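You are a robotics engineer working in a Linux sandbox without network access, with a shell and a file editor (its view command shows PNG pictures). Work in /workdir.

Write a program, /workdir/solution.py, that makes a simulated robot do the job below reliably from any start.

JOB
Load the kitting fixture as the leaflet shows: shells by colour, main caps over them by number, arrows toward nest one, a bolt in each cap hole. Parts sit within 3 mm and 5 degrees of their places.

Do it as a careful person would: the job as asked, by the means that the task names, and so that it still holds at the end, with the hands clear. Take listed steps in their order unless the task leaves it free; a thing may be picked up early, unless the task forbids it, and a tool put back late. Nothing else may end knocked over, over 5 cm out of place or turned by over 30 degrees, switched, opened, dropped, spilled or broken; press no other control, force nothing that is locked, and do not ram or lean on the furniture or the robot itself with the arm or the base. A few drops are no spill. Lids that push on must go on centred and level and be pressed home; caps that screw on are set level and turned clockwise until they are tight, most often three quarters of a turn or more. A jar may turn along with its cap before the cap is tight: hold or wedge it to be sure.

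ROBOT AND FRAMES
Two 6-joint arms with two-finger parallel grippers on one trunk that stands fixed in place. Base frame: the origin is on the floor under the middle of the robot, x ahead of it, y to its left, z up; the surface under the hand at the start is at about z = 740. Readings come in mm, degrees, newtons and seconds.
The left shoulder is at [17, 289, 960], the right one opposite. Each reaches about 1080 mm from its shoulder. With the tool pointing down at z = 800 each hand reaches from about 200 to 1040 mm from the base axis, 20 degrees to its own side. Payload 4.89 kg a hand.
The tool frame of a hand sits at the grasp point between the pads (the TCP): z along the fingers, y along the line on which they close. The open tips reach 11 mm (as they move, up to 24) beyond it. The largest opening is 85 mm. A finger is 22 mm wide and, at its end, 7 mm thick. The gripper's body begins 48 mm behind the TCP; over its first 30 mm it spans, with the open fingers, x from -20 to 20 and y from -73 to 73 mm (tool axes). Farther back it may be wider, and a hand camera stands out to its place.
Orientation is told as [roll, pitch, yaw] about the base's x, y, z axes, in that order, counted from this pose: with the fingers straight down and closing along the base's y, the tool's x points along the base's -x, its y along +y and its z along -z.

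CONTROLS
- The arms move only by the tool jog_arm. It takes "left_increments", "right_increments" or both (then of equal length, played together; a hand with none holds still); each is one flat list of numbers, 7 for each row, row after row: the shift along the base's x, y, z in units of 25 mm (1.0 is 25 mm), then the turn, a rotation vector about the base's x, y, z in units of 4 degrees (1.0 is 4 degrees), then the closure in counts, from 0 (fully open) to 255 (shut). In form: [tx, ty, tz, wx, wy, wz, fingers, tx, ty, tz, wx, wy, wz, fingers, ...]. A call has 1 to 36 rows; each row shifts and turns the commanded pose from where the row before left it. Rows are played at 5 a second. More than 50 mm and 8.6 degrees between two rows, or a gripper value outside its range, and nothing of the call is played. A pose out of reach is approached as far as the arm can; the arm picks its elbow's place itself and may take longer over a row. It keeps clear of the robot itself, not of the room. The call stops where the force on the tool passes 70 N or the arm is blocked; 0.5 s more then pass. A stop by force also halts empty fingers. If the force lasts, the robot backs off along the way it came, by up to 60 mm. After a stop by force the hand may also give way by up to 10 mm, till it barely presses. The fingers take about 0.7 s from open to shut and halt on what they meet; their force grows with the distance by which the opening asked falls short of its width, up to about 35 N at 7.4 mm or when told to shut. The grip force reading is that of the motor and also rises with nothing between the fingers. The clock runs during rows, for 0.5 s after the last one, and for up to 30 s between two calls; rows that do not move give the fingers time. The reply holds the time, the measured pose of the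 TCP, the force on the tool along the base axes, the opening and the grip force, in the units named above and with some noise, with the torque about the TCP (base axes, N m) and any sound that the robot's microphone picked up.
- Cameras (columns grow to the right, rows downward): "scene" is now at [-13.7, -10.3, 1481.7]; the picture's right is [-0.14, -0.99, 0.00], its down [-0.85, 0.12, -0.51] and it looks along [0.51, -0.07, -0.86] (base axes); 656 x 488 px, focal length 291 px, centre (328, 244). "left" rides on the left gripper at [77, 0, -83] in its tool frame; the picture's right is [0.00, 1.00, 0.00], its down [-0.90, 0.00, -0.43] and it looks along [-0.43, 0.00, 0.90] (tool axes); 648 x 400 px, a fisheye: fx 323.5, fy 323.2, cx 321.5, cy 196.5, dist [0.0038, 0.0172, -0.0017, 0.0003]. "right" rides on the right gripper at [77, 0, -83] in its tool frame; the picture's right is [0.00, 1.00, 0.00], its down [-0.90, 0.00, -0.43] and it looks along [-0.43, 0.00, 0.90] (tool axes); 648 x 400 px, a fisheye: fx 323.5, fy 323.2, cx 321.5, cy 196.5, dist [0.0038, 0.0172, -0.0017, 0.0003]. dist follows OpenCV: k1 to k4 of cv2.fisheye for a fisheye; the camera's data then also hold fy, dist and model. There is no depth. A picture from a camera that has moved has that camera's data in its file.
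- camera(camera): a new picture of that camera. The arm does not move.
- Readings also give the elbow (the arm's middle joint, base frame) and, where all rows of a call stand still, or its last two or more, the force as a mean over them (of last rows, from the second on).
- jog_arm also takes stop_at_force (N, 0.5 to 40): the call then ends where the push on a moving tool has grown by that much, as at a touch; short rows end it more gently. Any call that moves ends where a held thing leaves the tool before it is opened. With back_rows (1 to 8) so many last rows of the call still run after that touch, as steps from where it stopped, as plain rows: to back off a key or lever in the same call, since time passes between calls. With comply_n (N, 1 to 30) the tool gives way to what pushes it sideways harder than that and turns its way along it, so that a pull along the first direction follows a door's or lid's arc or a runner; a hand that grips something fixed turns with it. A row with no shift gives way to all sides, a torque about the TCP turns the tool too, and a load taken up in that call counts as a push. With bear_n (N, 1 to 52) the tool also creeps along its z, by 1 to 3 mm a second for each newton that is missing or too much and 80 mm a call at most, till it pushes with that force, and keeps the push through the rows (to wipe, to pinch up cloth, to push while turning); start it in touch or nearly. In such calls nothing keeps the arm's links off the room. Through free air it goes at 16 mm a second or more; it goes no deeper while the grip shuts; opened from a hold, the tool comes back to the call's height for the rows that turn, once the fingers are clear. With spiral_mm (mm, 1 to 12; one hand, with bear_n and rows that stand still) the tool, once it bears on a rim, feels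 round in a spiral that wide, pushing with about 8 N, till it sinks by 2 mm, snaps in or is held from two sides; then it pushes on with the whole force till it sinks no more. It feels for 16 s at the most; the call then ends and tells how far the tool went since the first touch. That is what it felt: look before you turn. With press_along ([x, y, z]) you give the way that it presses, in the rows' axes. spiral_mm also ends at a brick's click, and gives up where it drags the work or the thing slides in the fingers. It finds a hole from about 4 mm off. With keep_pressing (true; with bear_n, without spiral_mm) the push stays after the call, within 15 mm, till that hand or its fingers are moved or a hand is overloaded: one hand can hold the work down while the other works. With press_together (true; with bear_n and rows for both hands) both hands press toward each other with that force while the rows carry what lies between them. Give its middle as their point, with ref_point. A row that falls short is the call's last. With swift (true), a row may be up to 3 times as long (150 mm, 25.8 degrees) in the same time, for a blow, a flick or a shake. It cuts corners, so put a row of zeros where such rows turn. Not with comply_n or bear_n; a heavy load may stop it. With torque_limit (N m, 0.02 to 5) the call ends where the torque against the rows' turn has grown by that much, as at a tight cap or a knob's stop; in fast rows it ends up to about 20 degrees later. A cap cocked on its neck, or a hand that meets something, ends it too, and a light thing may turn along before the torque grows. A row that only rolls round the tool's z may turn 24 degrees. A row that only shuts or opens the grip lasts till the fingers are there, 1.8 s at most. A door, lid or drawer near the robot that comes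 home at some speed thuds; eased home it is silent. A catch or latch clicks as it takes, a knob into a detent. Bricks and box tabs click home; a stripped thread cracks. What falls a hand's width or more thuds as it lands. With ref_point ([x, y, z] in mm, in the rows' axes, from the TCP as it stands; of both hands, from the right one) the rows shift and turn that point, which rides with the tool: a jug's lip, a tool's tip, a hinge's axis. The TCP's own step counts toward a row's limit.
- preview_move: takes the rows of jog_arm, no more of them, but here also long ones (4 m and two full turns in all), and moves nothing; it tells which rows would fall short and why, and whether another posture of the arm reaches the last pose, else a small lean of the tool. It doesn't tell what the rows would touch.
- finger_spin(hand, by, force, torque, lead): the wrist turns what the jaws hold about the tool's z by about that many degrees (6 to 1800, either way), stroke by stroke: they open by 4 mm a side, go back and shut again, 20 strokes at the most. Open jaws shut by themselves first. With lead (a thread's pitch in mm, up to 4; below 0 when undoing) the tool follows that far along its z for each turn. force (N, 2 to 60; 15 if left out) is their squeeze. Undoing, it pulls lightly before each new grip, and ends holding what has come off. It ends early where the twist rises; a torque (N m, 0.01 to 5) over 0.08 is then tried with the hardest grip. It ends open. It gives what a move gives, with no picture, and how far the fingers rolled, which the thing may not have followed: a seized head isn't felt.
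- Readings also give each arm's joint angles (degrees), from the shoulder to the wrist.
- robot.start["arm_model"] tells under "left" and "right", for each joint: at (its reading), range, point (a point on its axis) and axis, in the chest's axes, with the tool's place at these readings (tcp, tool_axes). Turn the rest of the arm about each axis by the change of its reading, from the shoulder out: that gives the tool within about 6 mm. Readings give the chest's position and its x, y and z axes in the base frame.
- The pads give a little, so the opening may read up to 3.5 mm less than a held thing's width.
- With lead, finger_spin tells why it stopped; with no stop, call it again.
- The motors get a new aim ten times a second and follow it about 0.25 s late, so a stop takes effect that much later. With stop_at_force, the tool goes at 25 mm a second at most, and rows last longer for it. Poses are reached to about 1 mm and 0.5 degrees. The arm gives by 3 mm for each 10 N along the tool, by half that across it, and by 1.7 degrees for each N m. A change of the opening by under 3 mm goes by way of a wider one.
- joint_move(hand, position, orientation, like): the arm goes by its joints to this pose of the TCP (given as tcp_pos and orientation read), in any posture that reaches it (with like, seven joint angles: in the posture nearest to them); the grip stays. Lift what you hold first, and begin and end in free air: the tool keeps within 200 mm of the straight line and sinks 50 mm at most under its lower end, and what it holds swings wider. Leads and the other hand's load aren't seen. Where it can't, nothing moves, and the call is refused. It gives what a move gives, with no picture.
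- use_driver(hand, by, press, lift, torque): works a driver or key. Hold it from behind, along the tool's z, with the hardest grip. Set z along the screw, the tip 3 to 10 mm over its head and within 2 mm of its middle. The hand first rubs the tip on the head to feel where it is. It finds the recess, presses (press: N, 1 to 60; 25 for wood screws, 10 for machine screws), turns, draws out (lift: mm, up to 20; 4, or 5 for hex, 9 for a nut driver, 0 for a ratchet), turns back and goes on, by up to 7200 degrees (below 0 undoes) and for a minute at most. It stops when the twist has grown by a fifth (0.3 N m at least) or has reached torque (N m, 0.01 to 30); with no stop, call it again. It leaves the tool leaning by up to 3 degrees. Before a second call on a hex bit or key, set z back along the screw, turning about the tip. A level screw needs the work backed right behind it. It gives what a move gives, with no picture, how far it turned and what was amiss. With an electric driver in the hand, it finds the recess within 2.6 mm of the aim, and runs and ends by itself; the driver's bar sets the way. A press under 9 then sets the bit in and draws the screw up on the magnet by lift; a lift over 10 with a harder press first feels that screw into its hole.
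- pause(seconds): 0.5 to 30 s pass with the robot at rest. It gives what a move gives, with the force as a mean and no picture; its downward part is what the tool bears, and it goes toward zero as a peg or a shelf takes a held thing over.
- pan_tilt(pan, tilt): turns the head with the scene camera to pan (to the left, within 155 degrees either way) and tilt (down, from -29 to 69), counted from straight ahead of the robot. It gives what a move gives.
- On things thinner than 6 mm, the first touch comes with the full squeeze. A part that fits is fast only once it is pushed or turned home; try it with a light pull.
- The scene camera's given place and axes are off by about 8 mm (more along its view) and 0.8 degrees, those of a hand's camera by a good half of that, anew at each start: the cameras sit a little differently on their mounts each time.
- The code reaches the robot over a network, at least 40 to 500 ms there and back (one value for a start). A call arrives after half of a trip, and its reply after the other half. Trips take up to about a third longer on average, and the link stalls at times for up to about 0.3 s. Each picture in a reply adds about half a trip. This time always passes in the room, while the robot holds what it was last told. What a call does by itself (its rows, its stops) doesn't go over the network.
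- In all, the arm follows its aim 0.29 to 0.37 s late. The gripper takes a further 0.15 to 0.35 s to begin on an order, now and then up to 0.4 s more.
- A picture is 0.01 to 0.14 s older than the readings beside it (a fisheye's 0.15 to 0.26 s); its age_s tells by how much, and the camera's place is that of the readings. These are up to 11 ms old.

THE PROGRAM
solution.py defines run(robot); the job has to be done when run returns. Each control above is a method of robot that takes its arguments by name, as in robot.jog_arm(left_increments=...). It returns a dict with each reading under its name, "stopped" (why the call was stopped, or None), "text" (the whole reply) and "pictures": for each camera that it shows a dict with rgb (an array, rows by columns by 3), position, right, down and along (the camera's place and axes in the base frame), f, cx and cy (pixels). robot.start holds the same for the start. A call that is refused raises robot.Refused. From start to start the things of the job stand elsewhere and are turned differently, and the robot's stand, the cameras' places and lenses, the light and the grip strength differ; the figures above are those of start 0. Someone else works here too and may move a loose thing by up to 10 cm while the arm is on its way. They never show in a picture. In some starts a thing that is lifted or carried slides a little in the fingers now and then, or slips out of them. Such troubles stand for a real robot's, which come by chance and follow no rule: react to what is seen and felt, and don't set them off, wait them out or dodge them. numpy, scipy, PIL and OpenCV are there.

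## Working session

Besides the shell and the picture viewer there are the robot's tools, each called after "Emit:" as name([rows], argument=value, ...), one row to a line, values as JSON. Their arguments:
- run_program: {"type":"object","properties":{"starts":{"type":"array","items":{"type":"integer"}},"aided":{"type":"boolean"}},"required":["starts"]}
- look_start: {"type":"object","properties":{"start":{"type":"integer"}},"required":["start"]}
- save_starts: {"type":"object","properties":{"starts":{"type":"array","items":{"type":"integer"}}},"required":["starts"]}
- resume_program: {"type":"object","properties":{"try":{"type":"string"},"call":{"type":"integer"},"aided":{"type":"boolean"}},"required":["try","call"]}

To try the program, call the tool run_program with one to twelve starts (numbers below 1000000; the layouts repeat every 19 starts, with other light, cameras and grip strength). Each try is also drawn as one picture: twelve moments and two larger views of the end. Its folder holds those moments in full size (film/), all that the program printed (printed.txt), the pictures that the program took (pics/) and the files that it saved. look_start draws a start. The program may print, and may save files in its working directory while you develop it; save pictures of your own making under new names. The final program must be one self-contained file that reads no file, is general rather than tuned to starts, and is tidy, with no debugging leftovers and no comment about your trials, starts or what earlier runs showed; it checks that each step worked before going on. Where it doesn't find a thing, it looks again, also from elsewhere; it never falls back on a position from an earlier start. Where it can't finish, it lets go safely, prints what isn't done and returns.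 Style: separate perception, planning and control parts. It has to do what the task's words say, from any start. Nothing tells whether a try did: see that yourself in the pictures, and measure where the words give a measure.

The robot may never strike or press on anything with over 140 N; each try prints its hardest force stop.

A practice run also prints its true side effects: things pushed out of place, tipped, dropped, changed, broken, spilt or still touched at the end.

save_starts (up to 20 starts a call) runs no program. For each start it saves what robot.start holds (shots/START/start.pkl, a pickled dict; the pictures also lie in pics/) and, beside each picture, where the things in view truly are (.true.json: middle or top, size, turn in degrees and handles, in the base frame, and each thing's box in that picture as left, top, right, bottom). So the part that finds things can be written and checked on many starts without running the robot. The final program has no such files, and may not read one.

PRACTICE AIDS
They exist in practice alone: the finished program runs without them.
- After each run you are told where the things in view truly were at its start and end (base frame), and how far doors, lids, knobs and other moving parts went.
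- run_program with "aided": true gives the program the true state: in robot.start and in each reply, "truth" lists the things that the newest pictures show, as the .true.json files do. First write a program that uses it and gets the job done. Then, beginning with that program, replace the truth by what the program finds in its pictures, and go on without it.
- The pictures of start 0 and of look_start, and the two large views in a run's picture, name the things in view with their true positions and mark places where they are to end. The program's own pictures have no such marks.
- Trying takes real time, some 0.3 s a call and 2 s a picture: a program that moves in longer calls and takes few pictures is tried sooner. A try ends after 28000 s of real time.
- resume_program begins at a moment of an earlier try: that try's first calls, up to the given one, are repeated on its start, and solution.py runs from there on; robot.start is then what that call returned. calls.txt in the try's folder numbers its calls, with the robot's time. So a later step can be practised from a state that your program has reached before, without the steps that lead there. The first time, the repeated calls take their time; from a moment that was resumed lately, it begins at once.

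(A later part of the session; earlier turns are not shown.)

```bash
cd /workdir; cat src/p0_head.py src/p1_models.py
```

```text
"""Load the main-cap kitting fixture: five shells by colour, five caps by number, ten bolts.

The file has five parts: geometry, models, perception, planning and control; the job at its
end ties them together. Lengths are in mm, angles in degrees, forces in N. A pose is a 4 x 4
matrix, in the base frame unless it is said otherwise.
"""
from contextlib import suppress
from functools import cache, cached_property
from itertools import cycle, islice, product

import cv2
import numpy as np
from numpy.lib.stride_tricks import sliding_window_view
from scipy.ndimage import gaussian_filter1d
from scipy.optimize import linear_sum_assignment
from scipy.sparse.csgraph import dijkstra
from scipy.spatial import cKDTree
from scipy.spatial.transform import Rotation

# ======================================================================================
# Geometry
# ======================================================================================

X, Y, Z = np.eye(3)
FINGERS_DOWN = np.diag([-1.0, 1.0, -1.0])


def unit(vectors):
    return vectors / (np.linalg.norm(vectors, axis=-1, keepdims=True) + 1e-12)


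def turn(rotation_vectors):
    """Rotation matrices from rotation vectors in degrees."""
    vectors = np.asarray(rotation_vectors, float)
    return Rotation.from_rotvec(vectors.reshape(-1, 3), degrees=True).as_matrix().reshape(vectors.shape + (3,))


def turn_of(axes):
    """Rotation vectors in degrees from rotation matrices."""
    return Rotation.from_matrix(axes).as_rotvec(degrees=True)


def swing(start, end):
    """The smallest rotation that takes one direction to another."""
    axis = np.cross(start, end)
    angle = np.degrees(np.arctan2(np.linalg.norm(axis), start @ end))
    if np.linalg.norm(axis) < 1e-6:
        axis = np.cross(start, np.eye(3)[np.argmin(np.abs(start))])
    return turn(unit(axis) * angle)


def frame(place=(0, 0, 0), axes=np.eye(3)):
    """A pose, or a stack of poses, from places and axes."""
    place, axes = np.asarray(place, float), np.asarray(axes, float)
    pose = np.zeros(np.broadcast_shapes(place.shape[:-1], axes.shape[:-2]) + (4, 4))
    pose[..., :3, :3], pose[..., :3, 3], pose[..., 3, 3] = axes, place, 1
    return pose


def nudge(six):
    """The pose given by a shift and a rotation vector."""
    return frame(six[..., :3], turn(six[..., 3:]))


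def shifted(pose, by):
    return frame(pose[..., :3, 3] + by, pose[..., :3, :3])


def inverse(pose):
    return np.linalg.inv(pose)


def apply(pose, points):
    """Points of a frame, told in its parent frame; a stack of poses gives a stack of results."""
    place = pose[:3, 3] if pose.ndim == 2 else pose[..., None, :3, 3]
    return points @ np.swapaxes(pose[..., :3, :3], -1, -2) + place


def apart(first, second):
    """Distance and angle between two poses."""
    step = inverse(first) @ second
    return np.linalg.norm(step[:3, 3]), np.linalg.norm(turn_of(step[:3, :3]))


def angle_to(direction, other):
    return np.degrees(np.arccos(np.clip(direction @ other, -1, 1)))


def heading(direction):
    return np.degrees(np.arctan2(direction[..., 1], direction[..., 0]))


def wrapped(angle):
    return (angle + 180) % 360 - 180


def arc(radius, start, end, corners):
    angles = np.radians(np.linspace(start, end, corners))
    return radius * np.c_[np.cos(angles), np.sin(angles)]


def ring(radius, corners):
    return arc(radius, 0, 360, corners + 1)[:-1]


def rectangle(left, right, low, high):
    return np.array([(left, low), (right, low), (right, high), (left, high)], float)


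# ======================================================================================
# Models: what the things measure and look like
# ======================================================================================

RED, GREEN, BLUE, YELLOW, TINTED, WHITE, BEIGE, BLACK, GREY, METAL, BENCH, DARK, ANY = range(13)
COLOUR_NAMES = {RED: "red", GREEN: "green", BLUE: "blue", YELLOW: "yellow"}

BENCH_Z = 740.0
PLATE_TOP = 14.0
NEST_FLOOR = 34.0
NEST_Y = (186.0, 93.0, 0.0, -93.0, -186.0)
HOLE_X = 43.0
HOLE_TOP = 48.8
CROWN_TOP = 59.2
RACK_FLOOR = 8.0
RACK_TOP = 43.0
RACK_HOLES = [(x, y) for y in (27.5, -27.5) for x in (-110, -55, 0, 55, 110)]
ON_EDGE = frame(axes=np.array([X, Z, -Y]).T)


class Face:
    """A flat polygon, counter-clockwise from outside.

    For each side, `beyond` holds the normal of the next face where that has the same look, so
    that the side shows only in outline; None marks a side that always shows.
    """

    def __init__(self, corners, look, beyond=None):
        self.corners, self.look = corners, look
        self.following = np.roll(corners, -1, axis=0)
        self.normal = unit(np.cross(corners, self.following).sum(0))
        self.beyond = [-self.normal if n is None else n for n in beyond or [None] * len(corners)]

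    def area_samples(self, step):
        along = unit(self.following[0] - self.corners[0])
        basis = np.array([along, np.cross(self.normal, along)])
        flat = (self.corners - self.corners[0]) @ basis.T
        low, size = flat.min(0), np.ptp(flat, axis=0)
        counts = np.ceil(size / step).astype(int)
        grid = low + (np.indices(counts).reshape(2, -1).T + 0.5) * size / counts
        inside = np.zeros(len(grid), bool)
        for (u0, v0), (u1, v1) in zip(flat, np.roll(flat, -1, axis=0)):
            if v0 != v1:
                crossing = u0 + (grid[:, 1] - v0) * (u1 - u0) / (v1 - v0)
                inside ^= ((v0 > grid[:, 1]) != (v1 > grid[:, 1])) & (grid[:, 0] < crossing)
        points = self.corners[0] + grid[inside] @ basis
        return np.c_[points, np.tile([*self.normal, np.prod(size / counts), self.look], (len(points), 1))]

    def outline(self, step):
        """The corners with points between them, for a lens that bends straight lines."""
        counts = np.ceil(np.linalg.norm(self.following - self.corners, axis=1) / step).astype(int)
        return np.vstack([np.linspace(*side, endpoint=False) for side in zip(self.corners, self.following, counts)])

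    def edge_samples(self, step):
        rows = []
        for start, end, beyond in zip(self.corners, self.following, self.beyond):
            length = np.linalg.norm(end - start)
            count = int(np.ceil(length / step))
            points = start + np.outer((np.arange(count) + 0.5) / count, end - start)
            shared = [*unit(end - start), *self.normal, *beyond, length / count, self.look]
            rows.append(np.c_[points, np.tile(shared, (count, 1))])
        return np.vstack(rows)


def sticker(outline, look, pose):
    """One face in the x-y plane of a pose."""
    return [Face(apply(pose, np.c_[outline, np.zeros(len(outline))]), look)]


def prism(outline, low, high, look, pose=frame(), wall_looks=None, ends=(True, True)):
    """The faces of a counter-clockwise outline drawn out along the z of a pose."""
    count = len(outline)
    looks = wall_looks or [look] * count
    bottom, top = (apply(pose, np.c_[outline, np.full(count, z)]) for z in (low, high))
    up = pose[:3, 2]
    sides = np.roll(bottom, -1, axis=0) - bottom
    walls = unit(np.cross(sides, up))
    faces = []
    for i in range(count):
        before, after = i - 1, (i + 1) % count
        beyond = [-up if looks[i] == look else None, None, up if looks[i] == look else None, None]
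        for slot, other, bend in ((1, after, sides[after] @ walls[i]), (3, before, sides[i] @ walls[before])):
            if looks[other] == looks[i]:
                beyond[slot] = walls[other] if bend < 0 else walls[i]
        faces.append(Face(np.array([bottom[i], bottom[after], top[after], top[i]]), looks[i], beyond))
    if ends[0]:
        faces.append(Face(bottom[::-1], look, list(np.roll(walls[::-1], -1, axis=0))))
    if ends[1]:
        faces.append(Face(top, look, list(walls)))
    return faces


def block(left, right, near, far, low, high, look):
    return prism(rectangle(left, right, near, far), low, high, look)


def rounded(left, right, near, far, radius):
    centres = rectangle(left + radius, right - radius, near + radius, far - radius)
    return np.vstack([centre + arc(radius, 180 + 90 * i, 270 + 90 * i, 3) for i, centre in enumerate(centres)])


class Shape:
    """A rigid thing, sampled into points on its faces and points on its edges.

    Its poses leave open by which of the `spins` it is turned about its z.
    """

    def __init__(self, body, stickers=(), step=2.0, spins=(0,)):
        self.spins = frame(axes=turn(np.outer(spins, Z)))
        area = np.vstack([face.area_samples(step) for face in body])
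        marked = np.zeros(len(area), bool)
        if stickers:
            marks = np.vstack([face.area_samples(step) for face in stickers])
            area = area[cKDTree(marks[:, :3]).query(area[:, :3])[0] > 0.9 * step]
            marked = np.r_[np.zeros(len(area), bool), np.ones(len(marks), bool)]
            area = np.vstack([area, marks])
        self.points, self.normals, self.areas = area[:, :3], area[:, 3:6], area[:, 6]
        self.looks = area[:, 7].astype(int)
        self.telling = np.where(marked | (self.looks < TINTED), 3.0, 1.0)
        self.faces = [*body, *stickers]
        outlines = [face.outline(12) for face in self.faces]
        self.outlines, self.starts = np.vstack(outlines), np.cumsum([0, *map(len, outlines)])
        self.planes = np.array([(*face.normal, -face.normal @ face.corners[0]) for face in self.faces])
        edges = np.vstack([face.edge_samples(step) for face in self.faces])
        self.edge_points, self.edge_ways, self.edge_normals, self.edge_beyond = np.split(edges[:, :12], 4, axis=1)
        self.edge_lengths, self.edge_looks = edges[:, 12], edges[:, 13].astype(int)
        corners = np.vstack([face.corners for face in body])
        self.corners = np.unique(corners.round(2), axis=0)
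        self.middle = (corners.min(0) + corners.max(0)) / 2
        self.radius = np.linalg.norm(corners - self.middle, axis=1).max()
        outline = np.unique(self.edge_points.round(1), axis=0)
        self.solid = np.vstack([self.points, outline])

    def probes(self, count):
        """Evenly drawn indices of face points, and the weight that each stands for."""
        total = np.cumsum(self.areas * self.telling)
        jitter = np.random.default_rng(count).random(count)
        return np.searchsorted(total, (np.arange(count) + jitter) / count * total[-1]), total[-1] / count


def shell_shape(colour):
    """Origin on the axis of the arch, x along its chord, z toward its crown."""
    outside = np.vstack([arc(26.5, 0, 33, 4)[:-1], arc(26.5, 33, 147, 13), arc(26.5, 147, 180, 4)[1:]])
    outline = np.vstack([outside, arc(24, 180, 0, 13)])
    looks = [colour if 3 <= i < 15 else METAL for i in range(len(outline))]
    return Shape(prism(outline, -9.5, 9.5, METAL, ON_EDGE, looks), step=1.5)


def on_crown(angle, radius):
    """A pose on a cap's crown, with z along the outward normal."""
    return frame(axes=turn(angle * Y)) @ frame(radius * Z)


# The numbers on a cap, two on its crown and one on each flank; each reads upward along its x.
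CAP_LABELS = [on_crown(side * 13.7, CROWN_TOP + 0.2) for side in (-1, 1)] + [
    frame((0, side * 10.45, 45.7), np.array([Z, side * X, side * Y]).T) for side in (-1, 1)]
CAP_ARROW = np.array([(-2.2, -10), (2.2, -10), (2.2, -1.3), (7, -1.3), (0, 9.7), (-7, -1.3), (-2.2, -1.3)])


def cap_shape():
    """Origin in the middle of the parting face, x through the holes, y along the arrow."""
    outline = np.vstack([arc(58.8, 57.6, 122.4, 9), arc(31.6, 179, 1, 13)])
    bridge = prism(outline, -10.05, 10.05, GREY, ON_EDGE, [METAL] * 8 + [GREY] * 14)
    rim = prism(np.vstack([arc(33.6, 0, 180, 13), arc(27.05, 180, 0, 13)]), -12, 12, METAL, ON_EDGE)
    body = bridge[:8] + bridge[-2:] + rim[2:10] + rim[12:]
    stickers = sticker(CAP_ARROW, YELLOW, frame(CROWN_TOP * Z))
    for side, top, flank in zip((-1, 1), CAP_LABELS[:2], CAP_LABELS[2:]):
        boss = frame(side * HOLE_X * X)
        walls = prism(rounded(-12.9, 12.9, -12, 12, 4.3), 0, 46.7, METAL, boss, [GREY] * 12)
        body += [face for face in walls if face.normal[0] * side > -0.9]
        body += sticker(ring(11.2, 16), METAL, shifted(boss, HOLE_TOP * Z))
        stickers += sticker(ring(5.6, 12), BLACK, shifted(boss, HOLE_TOP * Z))
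        stickers += sticker(rectangle(-5.9, 5.9, -7.35, 7.35), WHITE, top)
        stickers += sticker(rectangle(-7.55, 7.55, -9.15, 9.15), WHITE, flank)
    return Shape(body, stickers)


def bolt_shape():
    """Origin at the tip, z toward the head."""
    thread = prism(ring(4.65, 12), 1, 30, DARK)
    shank = prism(ring(4.35, 12), 30, 80.9, BLACK, ends=(False, False))
    flange = prism(ring(10.2, 18), 80.9, 83.2, BLACK)
    head = prism(ring(8.4, 6), 83.2, 92.5, DARK, ends=(False, True))
    return Shape(thread + shank + flange + head, step=1.5, spins=range(0, 60, 10))


PATCH_PLACES = [np.array([-85, y - 15, PLATE_TOP + 1]) for y in NEST_Y]
LABEL_PLACES = [np.array([-85, y + 15, PLATE_TOP + 1]) for y in NEST_Y]
FIELD = rectangle(-11, 11, -13, 13)


def patches_shape(colours):
    return Shape([sticker(FIELD, colour, frame(place))[0] for colour, place in zip(colours, PATCH_PLACES)])


def fixture_shape(colours):
    """Origin on the bench under the middle nest, x along the nests, y toward nest one."""
    body = prism(rounded(-100, 90, -246, 246, 8), 0, PLATE_TOP, BEIGE, ends=(False, True))
    stickers = []
    for y, colour, patch, label in zip(NEST_Y, colours, PATCH_PLACES, LABEL_PLACES):
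        body += block(-68, 68, y - 28, y + 28, PLATE_TOP, NEST_FLOOR, BLACK)
        body += prism(arc(24, 0, 180, 11), -8.3, 8.3, METAL, frame((0, y, NEST_FLOOR)) @ ON_EDGE)
        for way in (-1, 1):
            body += block(*sorted((way * 57, way * 66)), y - 22, y + 22, NEST_FLOOR, NEST_FLOOR + 14, METAL)
            for side in (-1, 1):
                cheek = sorted((y + side * 12.5, y + side * 22))
                body += block(*sorted((way * 38, way * 57)), *cheek, NEST_FLOOR, NEST_FLOOR + 14, METAL)
                lug = sorted((y + side * 12.3, y + side * 15))
                body += block(*sorted((way * 20, way * 26)), *lug, NEST_FLOOR, NEST_FLOOR + 6, METAL)
        stickers += sticker(FIELD, colour, frame(patch)) + sticker(FIELD, WHITE, frame(label))
    shape = Shape(body, stickers)
    beside = np.abs(shape.points[:, 1, None] - np.array(NEST_Y)).min(1) > 28
    covered = ~beside & (np.abs(shape.points[:, 0]) < 68) & (np.abs(shape.points[:, 2] - PLATE_TOP) < 0.1)
    shape.areas[covered] = 0
    return shape


def rack_shape():
    """Origin on the bench under its middle, x along its rows."""
    foot = prism(rounded(-150, 150, -52, 52, 8), 0, RACK_FLOOR, BEIGE, ends=(False, True))
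    holes = [sticker(ring(5.5, 12), BLACK, frame((x, y, RACK_TOP + 0.1)))[0] for x, y in RACK_HOLES]
    shape = Shape(foot + prism(rectangle(-128, 128, -44, 44), RACK_FLOOR, RACK_TOP, BLUE, ends=(False, True)), holes)
    under = (np.abs(shape.points[:, :2]) < (128, 44)).all(1) & (shape.looks == BEIGE)
    shape.areas[under] = 0
    return shape


def leaflet_shape():
    """The leaning board on its stand. Origin in the middle of its foot, x toward its back."""
    outline = np.array([(0, 0), (195, 0), (156, 264), (152, 264)], float)
    return Shape(prism(outline, -212, 212, WHITE, ON_EDGE), step=3.0)


def finger_reach(gap):
    """How far the finger tips stand beyond the TCP at an opening."""
    return np.interp(gap, (20, 35, 52, 85), (24.2, 23.0, 20.6, 11.0))


@cache
def gripper_shape(gap):
    """The fingers and palm at an opening, as the hand's own camera sees them; in the tool frame."""
    tip, inner = finger_reach(gap), gap / 2
    body = block(-20, 20, -36, 36, -80, -50, ANY)
    for way in (90, 270):
        side = frame(axes=turn(way * Z)) @ ON_EDGE
        backing = [(inner + 7, tip - 44), (inner + 14, tip - 44), (inner + 14, tip - 11), (inner + 7, tip - 4)]
        elbow = min(inner + 50, 75)
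        knuckle = [(inner + 2, tip - 46), (14, -50), (14, -72), (elbow, -72), (elbow, -60),
                   (inner + 32, tip - 42), (inner + 14, tip - 35), (inner + 3, tip - 37.5)]
        body += prism(rectangle(inner, inner + 7, tip - 37.5, tip), -11, 11, ANY, side)
        body += prism(np.array(backing), -8, 8, ANY, side) + prism(np.array(knuckle), -11, 11, ANY, side)
        body += prism(np.array([(12, -72), (inner + 16, tip - 52), (inner + 1, tip - 42), (6, -60)]), -19, 19, ANY, side)
    return Shape(body, step=20)


def box_points(left, right, near, far, low, high, step):
    """Points on the surface of a box."""
    sides = [np.linspace(a, b, int(np.ceil((b - a) / step)) + 1) for a, b in ((left, right), (near, far), (low, high))]
    points = np.stack(np.meshgrid(*sides), -1).reshape(-1, 3)
    return points[np.isclose(points, (left, near, low)).any(1) | np.isclose(points, (right, far, high)).any(1)]


HAND_BOXES = [(-42, 42, -42, 42, -190, -70), (42, 94, -28, 28, -130, -72), (-54, -42, -20, 20, -150, -76),
              (-60, 60, -60, 60, -300, -190)]
HAND_POINTS = np.vstack([box_points(*box, 16) for box in HAND_BOXES])


@cache
def hand_points(*gaps):
    """Points on the whole hand, with its fingers at each of the openings; in the tool frame."""
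    points = [HAND_POINTS]
    for gap in gaps:
        tip, inner = finger_reach(gap), gap / 2
        finger = np.vstack([box_points(-11, 11, inner, inner + 7, tip - 36, tip, 6),
                            box_points(-8, 8, inner + 7, inner + 14, tip - 40, tip - 7, 8),
                            box_points(-18, 18, inner + 2, inner + 33, -60, tip - 41, 12),
                            box_points(-20, 20, 0, min(inner + 56, 75), -100, -58, 16)])
        points += [finger, finger * (1, -1, 1)]
    return np.vstack(points)


class Kind:
    """What all parts of one kind share.

    stages: the ways to lie on the bench, each one turn of the hand farther from upright than the
    one before; spins: turns about z that change nothing; entry: how far over its seat it is still
    free; may_fall: how far over its seat, and over the bench, it may be let go; push: the force
    that is enough to bring it home; play: how far it is apt to shift and turn between the pads,
    along and about the tool's axes.
    """

    def __init__(self, stages, spins, entry, may_fall, push, play):
        self.stages = [turn(np.array(stage)) for stage in stages]
        self.rests, self.spins = np.concatenate(self.stages), frame(axes=turn(np.outer(spins, Z)))
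        self.entry, self.may_fall, self.push, self.play = entry, may_fall, push, np.array(play)


SHELL = Kind([[0 * X], [90 * X, -90 * X], [180 * X]], (0, 180), 14, (0, 14), 6, (3, 0.4, 3, 0.7, 8, 0.7))
CAP = Kind([[0 * X], [90 * Y, -90 * Y], [90 * X, -90 * X, 168 * Y, -168 * Y]], (0,), 19, (0, 3), 12,
           (3, 0.4, 3, 0.7, 8, 0.7))
BOLT = Kind([[86.3 * Y]], range(0, 360, 30), HOLE_TOP + 5, (22, 4), 6, (3, 0.4, 3, 5, 12, 5))


class Part:
    """A loose thing. Its label is a shell's colour or a cap's number; its pose is None while it is
    lost or in a hand, and `last_seen` is where it was. `laid_at` lists where it has been put down."""

    def __init__(self, kind, shape, label=None):
        self.kind, self.shape, self.label = kind, shape, label
        self.pose = self.last_seen = None
        self.attempts, self.laid_at = 0, []

    def __str__(self):
        if self.kind is SHELL:
            return f"{COLOUR_NAMES[self.label]} shell"
        return f"cap {self.label}" if self.kind is CAP else "bolt"

    @property
    def lies_flat(self):
        return abs(apply(self.pose, self.shape.corners)[:, 2].min() - BENCH_Z) < 0.001

    def lose(self, near=None):
        self.last_seen, self.pose = apply(self.pose, self.shape.middle) if near is None else near, None


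class Terrain:
    """The height of whatever stands on the bench, on a grid."""

    CELL, CORNER, SIZE = 2.0, (0.0, -960.0), (600, 960)

    def __init__(self, heights):
        self.heights, self.grown = heights, {0: heights}

    @classmethod
    def cells(cls, points):
        return tuple(np.clip((points[..., i] - cls.CORNER[i]) / cls.CELL, 0, cls.SIZE[i] - 1).astype(np.int16)
                     for i in (0, 1))

    @classmethod
    def places(cls):
        return (np.moveaxis(np.indices(cls.SIZE), 0, -1) + 0.5) * cls.CELL + cls.CORNER

    def with_things(self, things):
        heights = self.heights.copy()
        for shape, pose, _ in things:
            points = apply(pose, shape.solid)
            np.maximum.at(heights, self.cells(points), points[:, 2].astype(np.float32))
        return Terrain(cv2.morphologyEx(heights, cv2.MORPH_CLOSE, np.ones((3, 3), np.uint8)))

    def at(self, points, margin=0):
        """The greatest height within a margin of each point, or the least for a margin below zero."""
        if margin not in self.grown:
            disc = cv2.getStructuringElement(cv2.MORPH_ELLIPSE, (2 * round(abs(margin) / self.CELL) + 1,) * 2)
            self.grown[margin] = (cv2.dilate if margin > 0 else cv2.erode)(self.heights, disc)
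        return self.grown[margin][self.cells(points)]

    def clearance(self, poses, points, margin):
        """How far a body could sink at each pose before it touches."""
        if poses.ndim == 3 and len(poses) > 200:
            return np.concatenate([self.clearance(some, points, margin) for some in np.array_split(poses, 2)])
        placed = apply(poses.astype(np.float32), points.astype(np.float32))
        return (placed[..., 2] - self.at(placed, margin)).min(-1)

    def share_in_sight(self, eye, points):
        """The share of some points that can be seen from a place."""
        rays = points + np.arange(8, 130, 3)[:, None, None] * unit(eye - points)
        return np.mean((rays[..., 2] > self.at(rays) - 2).all(0))


class World:
    """What is known of the bench: the fixed things, the parts, and where the parts belong."""

    WORK_DEPTH = 380

    def __init__(self):
        self.fixed = {}
        self.parts, self.colours, self.digits = [], [], []
        self.inland = np.full(Terrain.SIZE, np.inf, np.float32)
        self.ground = Terrain(np.full(Terrain.SIZE, BENCH_Z, np.float32))

    @property
    def fixture(self):
        return self.fixed["fixture"][1]

    def set_bench(self, corners):
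        """Keep the bench's outline; behind the work area stand stock and the back wall."""
        mask = np.zeros(Terrain.SIZE, np.uint8)
        cv2.fillConvexPoly(mask, np.int32(Terrain.cells(corners)).T[:, ::-1].copy(), 1)
        behind = (Terrain.places() - self.fixture[:2, 3]) @ self.fixture[:2, 0] - self.WORK_DEPTH
        mask[behind > 0] = 0
        self.inland = cv2.distanceTransform(mask, cv2.DIST_L2, 3) * Terrain.CELL
        heights = BENCH_Z + 140 * (behind > 0) + 900 * (behind > 110)
        self.ground = Terrain(heights.astype(np.float32)).with_things(self.fixed.values())

    def from_edge(self, points):
        """How far points lie inside the bench's outline."""
        return self.inland[Terrain.cells(points)]

    def loose(self, without=None):
        return [(p.shape, p.pose, None) for p in self.parts if p is not without and p.pose is not None]

    def things(self, without=None):
        return [*self.fixed.values(), *self.loose(without)]

    def terrain(self, without=None):
        return self.ground.with_things(self.loose(without))

    def of_kind(self, kind):
        return [part for part in self.parts if part.kind is kind]

    def nest(self, index):
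        return self.fixture @ frame((0, NEST_Y[index], NEST_FLOOR))

    def holes(self):
        """The seats of the bolts in the caps that are in place, the far row first."""
        caps = sorted((cap for cap in self.of_kind(CAP) if self.is_seated(cap)), key=lambda cap: cap.label)
        mouths = [apply(cap.pose, (x, 0, HOLE_TOP)) for x in (HOLE_X, -HOLE_X) for cap in caps]
        return [frame((x, y, BENCH_Z + NEST_FLOOR), self.fixture[:3, :3]) for x, y, _ in mouths]

    def in_nest(self, index):
        parts = [part for part in self.parts if part.pose is not None]
        return [part for part in parts if np.all(np.abs((inverse(self.nest(index)) @ part.pose)[:2, 3]) < (60, 30))]

    def is_over_fixture(self, point):
        return np.all(np.abs(apply(inverse(self.fixture), point)[:2]) < (100, 250))

    def rack_holes(self):
        return [self.fixed["rack"][1] @ frame((x, y, RACK_FLOOR)) for x, y in RACK_HOLES]

    def seats(self, part):
        """All places where a part would be right."""
        if part.kind is SHELL:
            return [self.nest(i) for i, colour in enumerate(self.colours) if colour == part.label]
        if part.kind is CAP:
            return [self.nest(part.label - 1)] if part.label else []
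        return self.holes()

    def ready_seats(self, part):
        """The seats that a part may go to now; a cap has to wait for the shell under it."""
        if part.kind is CAP and not any(p.kind is SHELL and self.is_seated(p) for p in self.in_nest(part.label - 1)):
            return []
        return self.seats(part)

    def vacant(self, seats, part):
        others = [p.pose[:3, 3] for p in self.of_kind(part.kind) if p is not part and p.pose is not None]
        return [seat for seat in seats if all(np.linalg.norm(seat[:3, 3] - other) > 12 for other in others)]

    def seat_taken_by(self, part):
        return None if part.pose is None else next((seat for seat in self.seats(part) if sits_at(part, seat)), None)

    def is_seated(self, part):
        return self.seat_taken_by(part) is not None


def sits_at(part, seat):
    """Whether a part is in a seat, with room to spare on the 3 mm and 5 degrees that are allowed."""
    offset = inverse(seat) @ part.pose
    if part.kind is BOLT:
        entry = apply(offset, HOLE_TOP * Z) - HOLE_TOP * Z
        return np.linalg.norm(entry) < 3.5 and angle_to(offset[:3, 2], Z) < 6
    turned = min(apart(spin, offset)[1] for spin in part.kind.spins)
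    return np.linalg.norm(apply(offset, part.shape.middle) - part.shape.middle) < 2.4 and turned < 4
```

```bash
cd /workdir; cat src/p4_planning.py
```

```text
# ======================================================================================
# Planning: reach, grasps, places and paths
# ======================================================================================

FULLY_OPEN = 85
GREATEST_LEAN = 52
CAMERA_IN_TOOL = np.array([77.0, 0.0, -83.0])
CAMERA_SLANT = 25.5


def lean_of(tools):
    return angle_to(tools[..., :3, 2], -Z)


def askew_of(tools):
    """How far from level the fingers close."""
    return np.abs(90 - angle_to(tools[..., :3, 1], Z))


class Arm:
    """Where an arm can go, from the lengths of its links."""

    TOOL, WRIST, SIDEWAYS, SHORTEST, LONGEST, GREATEST_SPIN = 242.0, 100.0, 133.3, 163.0, 808.0, 170.0

    def __init__(self, side, start):
        self.side, self.sign = side, 1 if side == "left" else -1
        self.shoulder = np.add(start["chest position"], start["arm_model"][side]["point"][0])
        self.parked = frame((450, 650 * self.sign, 1010), FINGERS_DOWN)

    def wrist(self, tools):
        """The middle of the wrist, the way along its middle link, and the way from there to the forearm."""
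        middle = tools[..., :3, 3] - self.TOOL * tools[..., :3, 2]
        out = np.maximum(np.linalg.norm((middle - self.shoulder)[..., :2], axis=-1), self.SIDEWAYS)
        bearing = np.radians(heading(middle - self.shoulder)) + self.sign * np.arcsin(self.SIDEWAYS / out)
        sideways = np.stack([-np.sin(bearing), np.cos(bearing), 0 * bearing], -1)
        return middle, unit(np.cross(sideways, tools[..., :3, 2])), self.sign * sideways

    def posture(self, tools):
        """How far the arm is stretched, and the angle of its last joint."""
        middle, link, sideways = self.wrist(tools)
        along, across = tools[..., :3, 2], tools[..., :3, 0]
        stretch = np.linalg.norm(middle + self.WRIST * link + self.SIDEWAYS * sideways - self.shoulder, axis=-1)
        spin = np.arctan2((np.cross(across, link) * along).sum(-1), (link * across).sum(-1))
        outside = np.linalg.norm((middle - self.shoulder)[..., :2], axis=-1) > self.SIDEWAYS + 10
        return stretch * outside, np.degrees(spin)

    def wrist_room(self, tools, terrain):
        """How far the wrist's housings could sink before they touch."""
        middle, link, sideways = self.wrist(tools)
        balls = np.array([middle + back * link + aside * sideways
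                          for back, aside in ((60, 0), (125, 0), (self.WRIST, 70), (self.WRIST, 140))])
        return (balls[..., 2] - terrain.at(balls, 44)).min(0) - 58

    def spans(self, tools):
        """Whether poses are neither too near, nor too far, nor up against the trunk or the other arm's shoulder."""
        stretch, middle = self.posture(tools)[0], self.wrist(tools)[0]
        other = self.shoulder[:2] * (1, -1) + (113, -56 * self.sign)
        clear = np.minimum(*(np.linalg.norm(point[..., :2] - other, axis=-1) for point in (tools[..., :3, 3], middle))) > 220
        clear &= (middle[..., 0] > 185) | (np.abs(middle[..., 1]) > 260)
        return (stretch > self.SHORTEST) & (stretch < self.LONGEST) & clear

    def strain(self, tools, terrain):
        """A cost for poses near the limits of the arm; endless for those beyond."""
        stretch, spin = self.posture(tools)
        cost = np.maximum(stretch - 740, 0) / 30 + np.maximum(190 - stretch, 0) / 15 + np.maximum(np.abs(spin) - 140, 0) / 30
        usable = self.spans(tools) & (np.abs(spin) < self.GREATEST_SPIN - 6) & (lean_of(tools) < GREATEST_LEAN)
        return np.where(usable & (self.wrist_room(tools, terrain) > 8), cost, np.inf)

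    def strain_with_lift(self, tools, terrain):
        return self.strain(tools, terrain) + self.strain(shifted(tools, 70 * Z), terrain)


class Grasps:
    """Ways to hold a shape: the tool's pose in the shape's frame, the width held, and a cost.

    A family of grasps closes along one direction on some points, from all round. Its spots say
    where on the pads a point may lie: how far off their middle and how far from their tips.
    """

    def __init__(self, shape, families):
        rows, body = [], shape.points[shape.probes(400)[0]]
        for closing, width, points, spots in families:
            reach, start = finger_reach(width), Z if closing[1] else Y
            for (point, point_cost), (across, depth, spot_cost), angle, sign in product(
                    points, spots, range(0, 360, 15), (1, -1)):
                along = turn(angle * closing) @ start
                axes = np.array([np.cross(sign * closing, along), sign * closing, along]).T
                tool = frame(point + axes @ (-across, 0, depth - reach), axes)
                x, y, z = apply(inverse(tool), body).T
                in_the_way = (np.abs(x) < 12.5) & (np.abs(np.abs(y) - width / 2 - 19) < 17.5) & (z < reach + 1)
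                if z.min() > -44 and not in_the_way.any():
                    rows.append((tool, width, point_cost + spot_cost))
        self.tools, self.widths, self.costs = (np.array(column) for column in zip(*rows))

    def spun(self, spins):
        """Add the same grasps turned about the shape's z."""
        self.tools = (frame(axes=turn(np.outer(spins, Z)))[:, None] @ self.tools).reshape(-1, 4, 4)
        self.widths, self.costs = np.tile(self.widths, len(spins)), np.tile(self.costs, len(spins))
        return self


@cache
def grasps_of(kind):
    corners = [(7, 4, 3), (-7, 4, 3)]
    if kind is SHELL:
        on_arch = [(25.2 * turn(angle * Y) @ Z, abs(angle) / 15) for angle in (0, 35, -35, 65, -65)]
        sides = (Y, 19, on_arch, [(0, 13, 0), (0, 7, 1.5), *corners])
        feet = (X, 52, [(4 * Z, 6)], [(0, 8, 0), (0, 4, 1), *corners, (0, -4.5, 8)])
        walls = [(radial, 5, [(23.9 * radial, 14)], [(0, 4, 0), (0, -4.5, 4)]) for radial in turn(np.outer((-55, 0, 55), Y)) @ Z]
        return Grasps(shell_shape(RED), [sides, feet, *walls])
    if kind is CAP:
        spots = [(0, 16, 0), (0, 9, 1.5), (5, 6, 4), (-5, 6, 4), (0, -3.5, 8)]
        flanks = (Y, 24, [(40 * Z, 0), *(((x, 0, z), 5) for x, z in ((-42, 26), (-22, 40), (22, 40), (42, 26)))], spots)
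        bosses = (Z, 49, [((x, 0, HOLE_TOP / 2), 6) for x in (-42, 42)], spots)
        return Grasps(cap_shape(), [flanks, bosses, (Z, 35, [(41.5 * Z, 4)], spots)])
    flange = (Y, 18, [(82 * Z, 0)], [(0, 11.5, 0), (0, 5, 6), (4.5, 6.5, 9), (-4.5, 6.5, 9)])
    shank = (Y, 9, [(57 * Z, 3), (44 * Z, 7), (25 * Z, 12)], [(0, 10, 0), (0, 4, 1), (6, 5, 2), (-6, 5, 2)])
    grasps = Grasps(bolt_shape(), [flange, shank]).spun((0, 12, 30, 60, 90, 120, 150, 168))
    seen_end_on = angle_to(pads_of(grasps.tools)[:, :3, 2], -Z) < 30
    grasps.costs += 30 * seen_end_on
    return grasps


class Transfer:
    """A plan to take a part with an arm and to put it down at a pose."""

    def __init__(self, arm, pick, grasp, width, opening):
        self.arm, self.pick, self.grasp, self.width, self.opening = arm, pick, grasp, width, opening

    def aim_at(self, part):
        """Follow the part to where it is now. On a bolt, which is round, the hand keeps its side."""
        if part.kind is BOLT:
            was = self.pick @ inverse(self.grasp)
            self.grasp = frame(axes=part.pose[:3, :3].T @ swing(was[:3, 2], part.pose[:3, 2]) @ was[:3, :3]) @ self.grasp
        self.pick = part.pose @ self.grasp


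class Release:
    """Where a held part is to end, how far over that it is let go, and how wide the fingers open.

    The hand feels its way down from `entry` over that, and may stop short by `slack`.
    """

    def __init__(self, seat, fall, opening, may_fall, entry):
        self.seat, self.fall, self.opening = seat, fall, opening
        self.entry, self.slack = max(entry - fall, 0), may_fall - fall + 3.5

    def tool(self, held, rise=0):
        return shifted(self.seat @ inverse(held), (self.fall + rise) * Z)


class Planner:
    def __init__(self, world, arms):
        self.world, self.arms = world, arms

    # ---- where to look from

    def viewpoint(self, arm, target, wish, marks=None):
        """A free tool pose whose camera looks at a target, as near to the wished view as can be; or None.

        If marks are given, most of them have to be in sight from there.
        """
        terrain, (azimuth, slant, distance) = self.world.terrain(), wish
        for farther, aside, steeper in product((0, 40, 90), (0, 25, -25), (0, 20, -20)):
            axes = turn((azimuth + aside) * Z) @ turn((CAMERA_SLANT - slant + steeper) * Y) @ FINGERS_DOWN
            eye = target - (distance + farther) * axes @ turn(-CAMERA_SLANT * Y) @ Z
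            tool = frame(eye - axes @ CAMERA_IN_TOOL, axes)
            if (arm.strain(tool, terrain) < 2 and terrain.clearance(tool, hand_points(FULLY_OPEN), 10) > 30
                    and (marks is None or terrain.share_in_sight(eye, marks) > 0.6)):
                return tool
        return None

    # ---- how to hold a part and where to put it

    @staticmethod
    def finger_room(tools, widths, terrain, allowed):
        """For each tool pose, the widest useful opening at which the hand is free once it is raised
        by no more than is allowed (0 if there is none), and that rise."""
        openings, rises = np.zeros(len(tools), int), np.zeros(len(tools))
        for width, play in product(np.unique(widths), (20, 10)):
            open_to = int(min(width + play, FULLY_OPEN))
            chosen = np.flatnonzero((widths == width) & (openings == 0))
            room = np.minimum(terrain.clearance(tools[chosen], hand_points(open_to), 2 + play // 10),
                              terrain.clearance(tools[chosen], hand_points(int(width)), -2))
            free = room + allowed >= 1
            openings[chosen[free]], rises[chosen[free]] = open_to, np.maximum(1 - room[free], 0)
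        return openings, rises

    def free_spots(self, part, near):
        """A few places on the bench with room all round, within the reach of both arms."""
        taken = (self.world.terrain(part).heights > BENCH_Z + 1) | (self.world.inland < 20)
        room = np.minimum(cv2.distanceTransform(np.uint8(~taken), cv2.DIST_L2, 3) * Terrain.CELL, 85)[::5, ::5]
        places = Terrain.places()[::5, ::5]
        tools = frame(np.dstack([places, 0 * room + BENCH_Z + 60]), FINGERS_DOWN)
        merit = room - np.linalg.norm(places - near[:2], axis=-1) / 30 - sum(20 * ~arm.spans(tools) for arm in self.arms)
        for used in part.laid_at:
            merit -= 12 * (np.linalg.norm(places - used[:2], axis=-1) < 90)
        spots = []
        while len(spots) < 5 and merit.max() > 0:
            best = np.unravel_index(merit.argmax(), merit.shape)
            if room[best] > part.shape.radius + 5:
                spots.append((*places[best], 0))
            merit[np.linalg.norm(places - places[best], axis=-1) < 110] = -1
        return np.reshape(spots, (-1, 3))

    def can_be_turned(self, part, poses, rests, terrain):
        """For each pose of a part, whether an arm has room for a firm grasp that turns it to one of the rests."""
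        grasps = grasps_of(part.kind)
        useful = (lean_of(frame(axes=rests)[:, None] @ grasps.tools) < GREATEST_LEAN).any(0) & (grasps.costs < 11)
        picks = poses[:, None] @ grasps.tools[useful]
        rows, columns = np.nonzero((lean_of(picks) < GREATEST_LEAN) & (askew_of(picks) < 8))
        picks, widths = picks[rows, columns], grasps.widths[useful][columns]
        easy = np.min([arm.strain_with_lift(picks, terrain) for arm in self.arms], axis=0) < 3
        roomy = self.finger_room(picks[easy], widths[easy], terrain, 0)[0] >= widths[easy] + 20
        return np.isin(np.arange(len(poses)), rows[easy][roomy])

    def destinations(self, part, near, terrain):
        """Sets of poses to bring a part to, the most useful first: its seats, then places from which
        it is easier to seat. Each comes with costs, the fall allowed and the height of entry."""
        kind, world = part.kind, self.world

        def with_spins(poses, costs):
            return (np.array(poses)[:, None] @ kind.spins).reshape(-1, 4, 4), np.repeat(costs, len(kind.spins))

        for seats in [world.ready_seats(part)] + ([world.rack_holes()] if kind is BOLT else []):
            seats = world.vacant(seats, part)
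            if seats:
                yield *with_spins(seats, range(len(seats))), kind.may_fall[0], kind.entry
        spots, yaws = self.free_spots(part, near), turn(np.outer(range(0, 360, 30), Z))
        for better, rests in zip([np.eye(3)[None], *kind.stages], kind.stages):
            poses = resting(part.shape, (yaws[:, None] @ rests).reshape(-1, 3, 3))
            poses = shifted(poses, -apply(poses, part.shape.middle[None])[:, 0] * (1, 1, 0))
            poses = (frame(spots)[:, None] @ poses).reshape(-1, 4, 4)
            handy = np.flatnonzero(self.can_be_turned(part, poses, better, terrain))
            if len(handy):
                yield *with_spins(poses[handy], handy * len(spots) // len(poses)), kind.may_fall[1], 10

    def releases(self, part, destination, holds, terrain):
        """Pairs of a hold and a release at a destination, cheapest first.

        A hold is an arm, the tool's pose now or at the pick, the grasp, its width and a cost.
        """
        seats, seat_costs, may_fall, entry = destination
        costs = np.zeros((len(holds), len(seats)))
        for row, (arm, pick, grasp, _, cost) in zip(costs, holds):
            tools = seats @ grasp
            turned = np.abs(arm.posture(tools)[1] - arm.posture(pick)[1])
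            row[:] = (cost + seat_costs + arm.strain_with_lift(tools, terrain) + turned / 200
                      + (lean_of(tools) / 13) ** 2 + np.abs(heading(-tools[:, :3, 0])) / 100)
        order = np.argsort(costs, axis=None, kind="stable")[:min(np.isfinite(costs).sum(), 4000)]
        for at in range(0, len(order), 50):
            rows, columns = np.unravel_index(order[at:at + 50], costs.shape)
            tools = seats[columns] @ np.array([holds[row][2] for row in rows])
            openings, falls = self.finger_room(tools, np.array([holds[row][3] for row in rows]), terrain, may_fall)
            for i in np.flatnonzero(openings):
                yield rows[i], Release(seats[columns[i]], falls[i], openings[i], may_fall, entry)

    def transfers(self, part, tools_now, busy_arm):
        """For each kind of destination, the ways to get a part there: pairs of a transfer and a release."""
        terrain, grasps = self.world.terrain(part), grasps_of(part.kind)
        picks = part.pose @ grasps.tools
        askew = askew_of(picks)
        chosen = np.flatnonzero((lean_of(picks) < GREATEST_LEAN) & (askew < 50))
        openings = self.finger_room(picks[chosen], grasps.widths[chosen], terrain, 0)[0]
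        holds, plans = [], []
        for arm, (i, opening) in product(self.arms, zip(chosen, openings)):
            pick, width = picks[i], grasps.widths[i]
            cost = grasps.costs[i] + (lean_of(pick) / 16) ** 2 + (askew[i] / 20) ** 2 + 3 * (opening < width + 20)
            cost += arm.strain_with_lift(pick, terrain) + 1.5 * (arm is not busy_arm)
            if opening and np.isfinite(cost):
                cost += abs(arm.posture(pick)[1] - arm.posture(tools_now[arm.side])[1]) / 300
                holds.append((arm, pick, grasps.tools[i], width, cost))
                plans.append(Transfer(arm, pick, grasps.tools[i], width, opening))
        for destination in self.destinations(part, part.pose[:3, 3], terrain):
            yield ((plans[row], release) for row, release in self.releases(part, destination, holds, terrain))

    def releases_of_held(self, part, arm, tool, held, width):
        """For each kind of destination, the ways to put down a part as it is held."""
        terrain, hold = self.world.terrain(part), (arm, tool, inverse(held), width, 0)
        for destination in self.destinations(part, tool[:3, 3], terrain):
            yield (release for _, release in self.releases(part, destination, [hold], terrain))

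    # ---- how to free a part that cannot be gripped where it lies

    def slides(self, part, terrain):
        """Ways in which a part is free to slide, each with the length that gives it the most room, and a cost."""
        lengths, points = np.arange(0, 161, 8), part.shape.solid[::7]
        for way in turn(np.outer(np.arange(0, 360, 22.5), Z)) @ self.world.fixture[:3, 0]:
            poses = shifted(part.pose, np.outer(lengths, way))
            placed, sunk = apply(poses, points), -terrain.clearance(poses, points, -2)
            inland = self.world.from_edge(placed).min(1)
            free = np.logical_and.accumulate((sunk < max(sunk[0], 0) + 2.5) & (inland >= min(inland[0], 40)))
            level = np.minimum(terrain.at(placed).max(1), placed[0, :, 2].min())
            crowded = np.mean([terrain.at(placed, margin) > level[:, None] + 3 for margin in (10, 24)], axis=(0, 2))
            costs = np.where(free & (lengths >= 24), 16 * crowded + lengths / 50, np.inf)
            if np.isfinite(costs.min()):
                yield way, lengths[costs.argmin()], costs.min()

    def pushes(self, part):
        """Ways to push a part with shut fingers, cheapest first: an arm, and the tool's poses at both ends."""
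        others, whole, found = self.world.terrain(part), self.world.terrain(), []
        points = apply(part.pose, part.shape.points)
        aims = [(apply(part.pose, part.shape.middle), 0), (points[points[:, 2] > points[:, 2].max() - 3].mean(0), 1)]
        for (way, length, cost), (aim, aim_cost), yaw, lean in product(
                self.slides(part, others), aims, range(0, 360, 90), (0, 12, 24)):
            axes = turn((heading(way) + yaw) * Z) @ turn(-lean * Y) @ FINGERS_DOWN
            tips = aim * (1, 1, 0) + np.outer(np.arange(-part.shape.radius - 30, length + 20, 4), way)
            line = frame(tips, axes) @ frame(-finger_reach(0) * Z)
            over_others, over_all = (-terrain.clearance(line, hand_points(0), 2) for terrain in (others, whole))
            count = length // 4 + 3
            starts = np.arange(len(line) - count)
            heights = np.maximum(sliding_window_view(over_others, count + 1).max(1), over_all[starts]) + 1.5
            bites = over_all[starts + 3] - heights
            best = bites.argmax()
            ends = shifted(line[[best, best + count]], heights[best] * Z)
            for arm in self.arms if bites[best] > 3 else []:
                found.append((cost + aim_cost + lean / 12 + max(9 - bites[best], 0)
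                              + arm.strain_with_lift(ends, others).sum(), arm, *ends))
        return [push[1:] for push in sorted(found, key=lambda push: push[0]) if np.isfinite(push[0])]

    # ---- how to get there

    def corners(self, arm, start, end, terrain, load_radius):
        """The corners of the cheapest way over the bench. It keeps off tall things, and a load stays
        over the bare bench as long as it can, where a fall would do least harm."""
        places = Terrain.places()[2::5, 2::5]
        heights = terrain.heights.reshape(len(places), 5, -1, 5).max((1, 3)) - BENCH_Z

        def within(radius):
            return cv2.dilate(heights, cv2.getStructuringElement(cv2.MORPH_ELLIPSE, (2 * int(radius / 10) + 1,) * 2))

        def spanned(height):
            return arm.spans(frame(np.dstack([places, 0 * heights + BENCH_Z + height]), FINGERS_DOWN))

        tolls = 1 + 20.0 * (within(100) > 145) + 30.0 * ~spanned(170)
        if load_radius:
            tolls += within(load_radius + 12) / 12 + 3 * (within(170) > 200) + 3 * ~spanned(60)
            tolls += 5 * ramp(self.world.from_edge(places), 110, 30)
        nodes = np.vstack([start[:2], end[:2], places[::5, ::5][(spanned(170) & (self.world.from_edge(places) > 0))[::5, ::5]]])
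        nodes = nodes[np.linalg.norm(nodes - start[:2], axis=1) + np.linalg.norm(nodes - end[:2], axis=1)
                      < np.linalg.norm(start[:2] - end[:2]) + 450].astype(np.float32)
        shares = np.linspace(0.01, 0.99, 40, dtype=np.float32)[:, None]
        rows, columns = Terrain.cells(nodes[:, None, None] * (1 - shares) + nodes[None, :, None] * shares)
        costs = tolls[rows // 5, columns // 5].mean(-1) * np.linalg.norm(nodes[:, None] - nodes, axis=-1) + 40
        following, way = dijkstra(costs, indices=1, return_predecessors=True)[1], [0]
        while way[-1] != 1:
            way.append(following[way[-1]])
        return np.vstack([start[:2], nodes[way[1:-1]], end[:2]])

    def path(self, arm, start, end, gap, load=None, room=30):
        """Tool poses from one pose to another with `room` under the hand and its load; None if the arm
        cannot follow. The load is given as points in the tool frame."""
        terrain, body = self.world.terrain(), hand_points(*gap)
        lowest = BENCH_Z + 150 if load is None else 0
        radius = 0 if load is None else np.ptp(load @ end[:2, :3].T, axis=0).max() / 2
        body = body if load is None else np.vstack([body, load])
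        corners = self.corners(arm, start[:3, 3], end[:3, 3], terrain, radius)
        marks = np.r_[0, np.cumsum(np.linalg.norm(np.diff(corners, axis=0), axis=1) + 1e-3)]
        leans = [turn_of(swing(-Z, pose[:3, 2])) for pose in (start, end)]
        yaws = [heading(-(turn(-lean) @ pose[:3, 0])) for lean, pose in zip(leans, (start, end))]
        short = wrapped(yaws[1] - yaws[0])
        for yaw in (short, short - 360 * np.sign(short)):
            count = int(max(marks[-1] / 8, (abs(yaw) + np.linalg.norm(leans[1] - leans[0])) / 3)) + 2
            along = np.linspace(0, marks[-1], count)
            share = ramp(along, 0, max(marks[-1] - 120, 0.6 * marks[-1]))[:, None]
            axes = turn(leans[0] + share * (leans[1] - leans[0])) @ turn((yaws[0] + share * yaw) * Z) @ FINGERS_DOWN
            poses = frame(np.c_[np.interp(along, marks, corners[:, 0]), np.interp(along, marks, corners[:, 1]), 0 * along], axes)
            heights = room - np.minimum(terrain.clearance(poses, body, 8), arm.wrist_room(poses, terrain))
            heights = np.maximum(heights, min(lowest, max(start[2, 3], end[2, 3])))
            heights[[0, -1]] = np.maximum(heights[[0, -1]], (start[2, 3], end[2, 3]))
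            for _ in range(12):
                heights += 15 * (arm.posture(shifted(poses, np.outer(heights, Z)))[0] < arm.SHORTEST)
            slack = np.maximum(np.abs(along[:, None] - along) - 20, 0)
            poses = shifted(poses, np.outer((heights - 0.8 * slack).max(1), Z))
            stretch, spin = arm.posture(poses)
            if np.abs(spin).max() < arm.GREATEST_SPIN + 3 and stretch.min() > arm.SHORTEST - 5 and stretch.max() < arm.LONGEST + 5:
                return [*poses, end]
        return None
```

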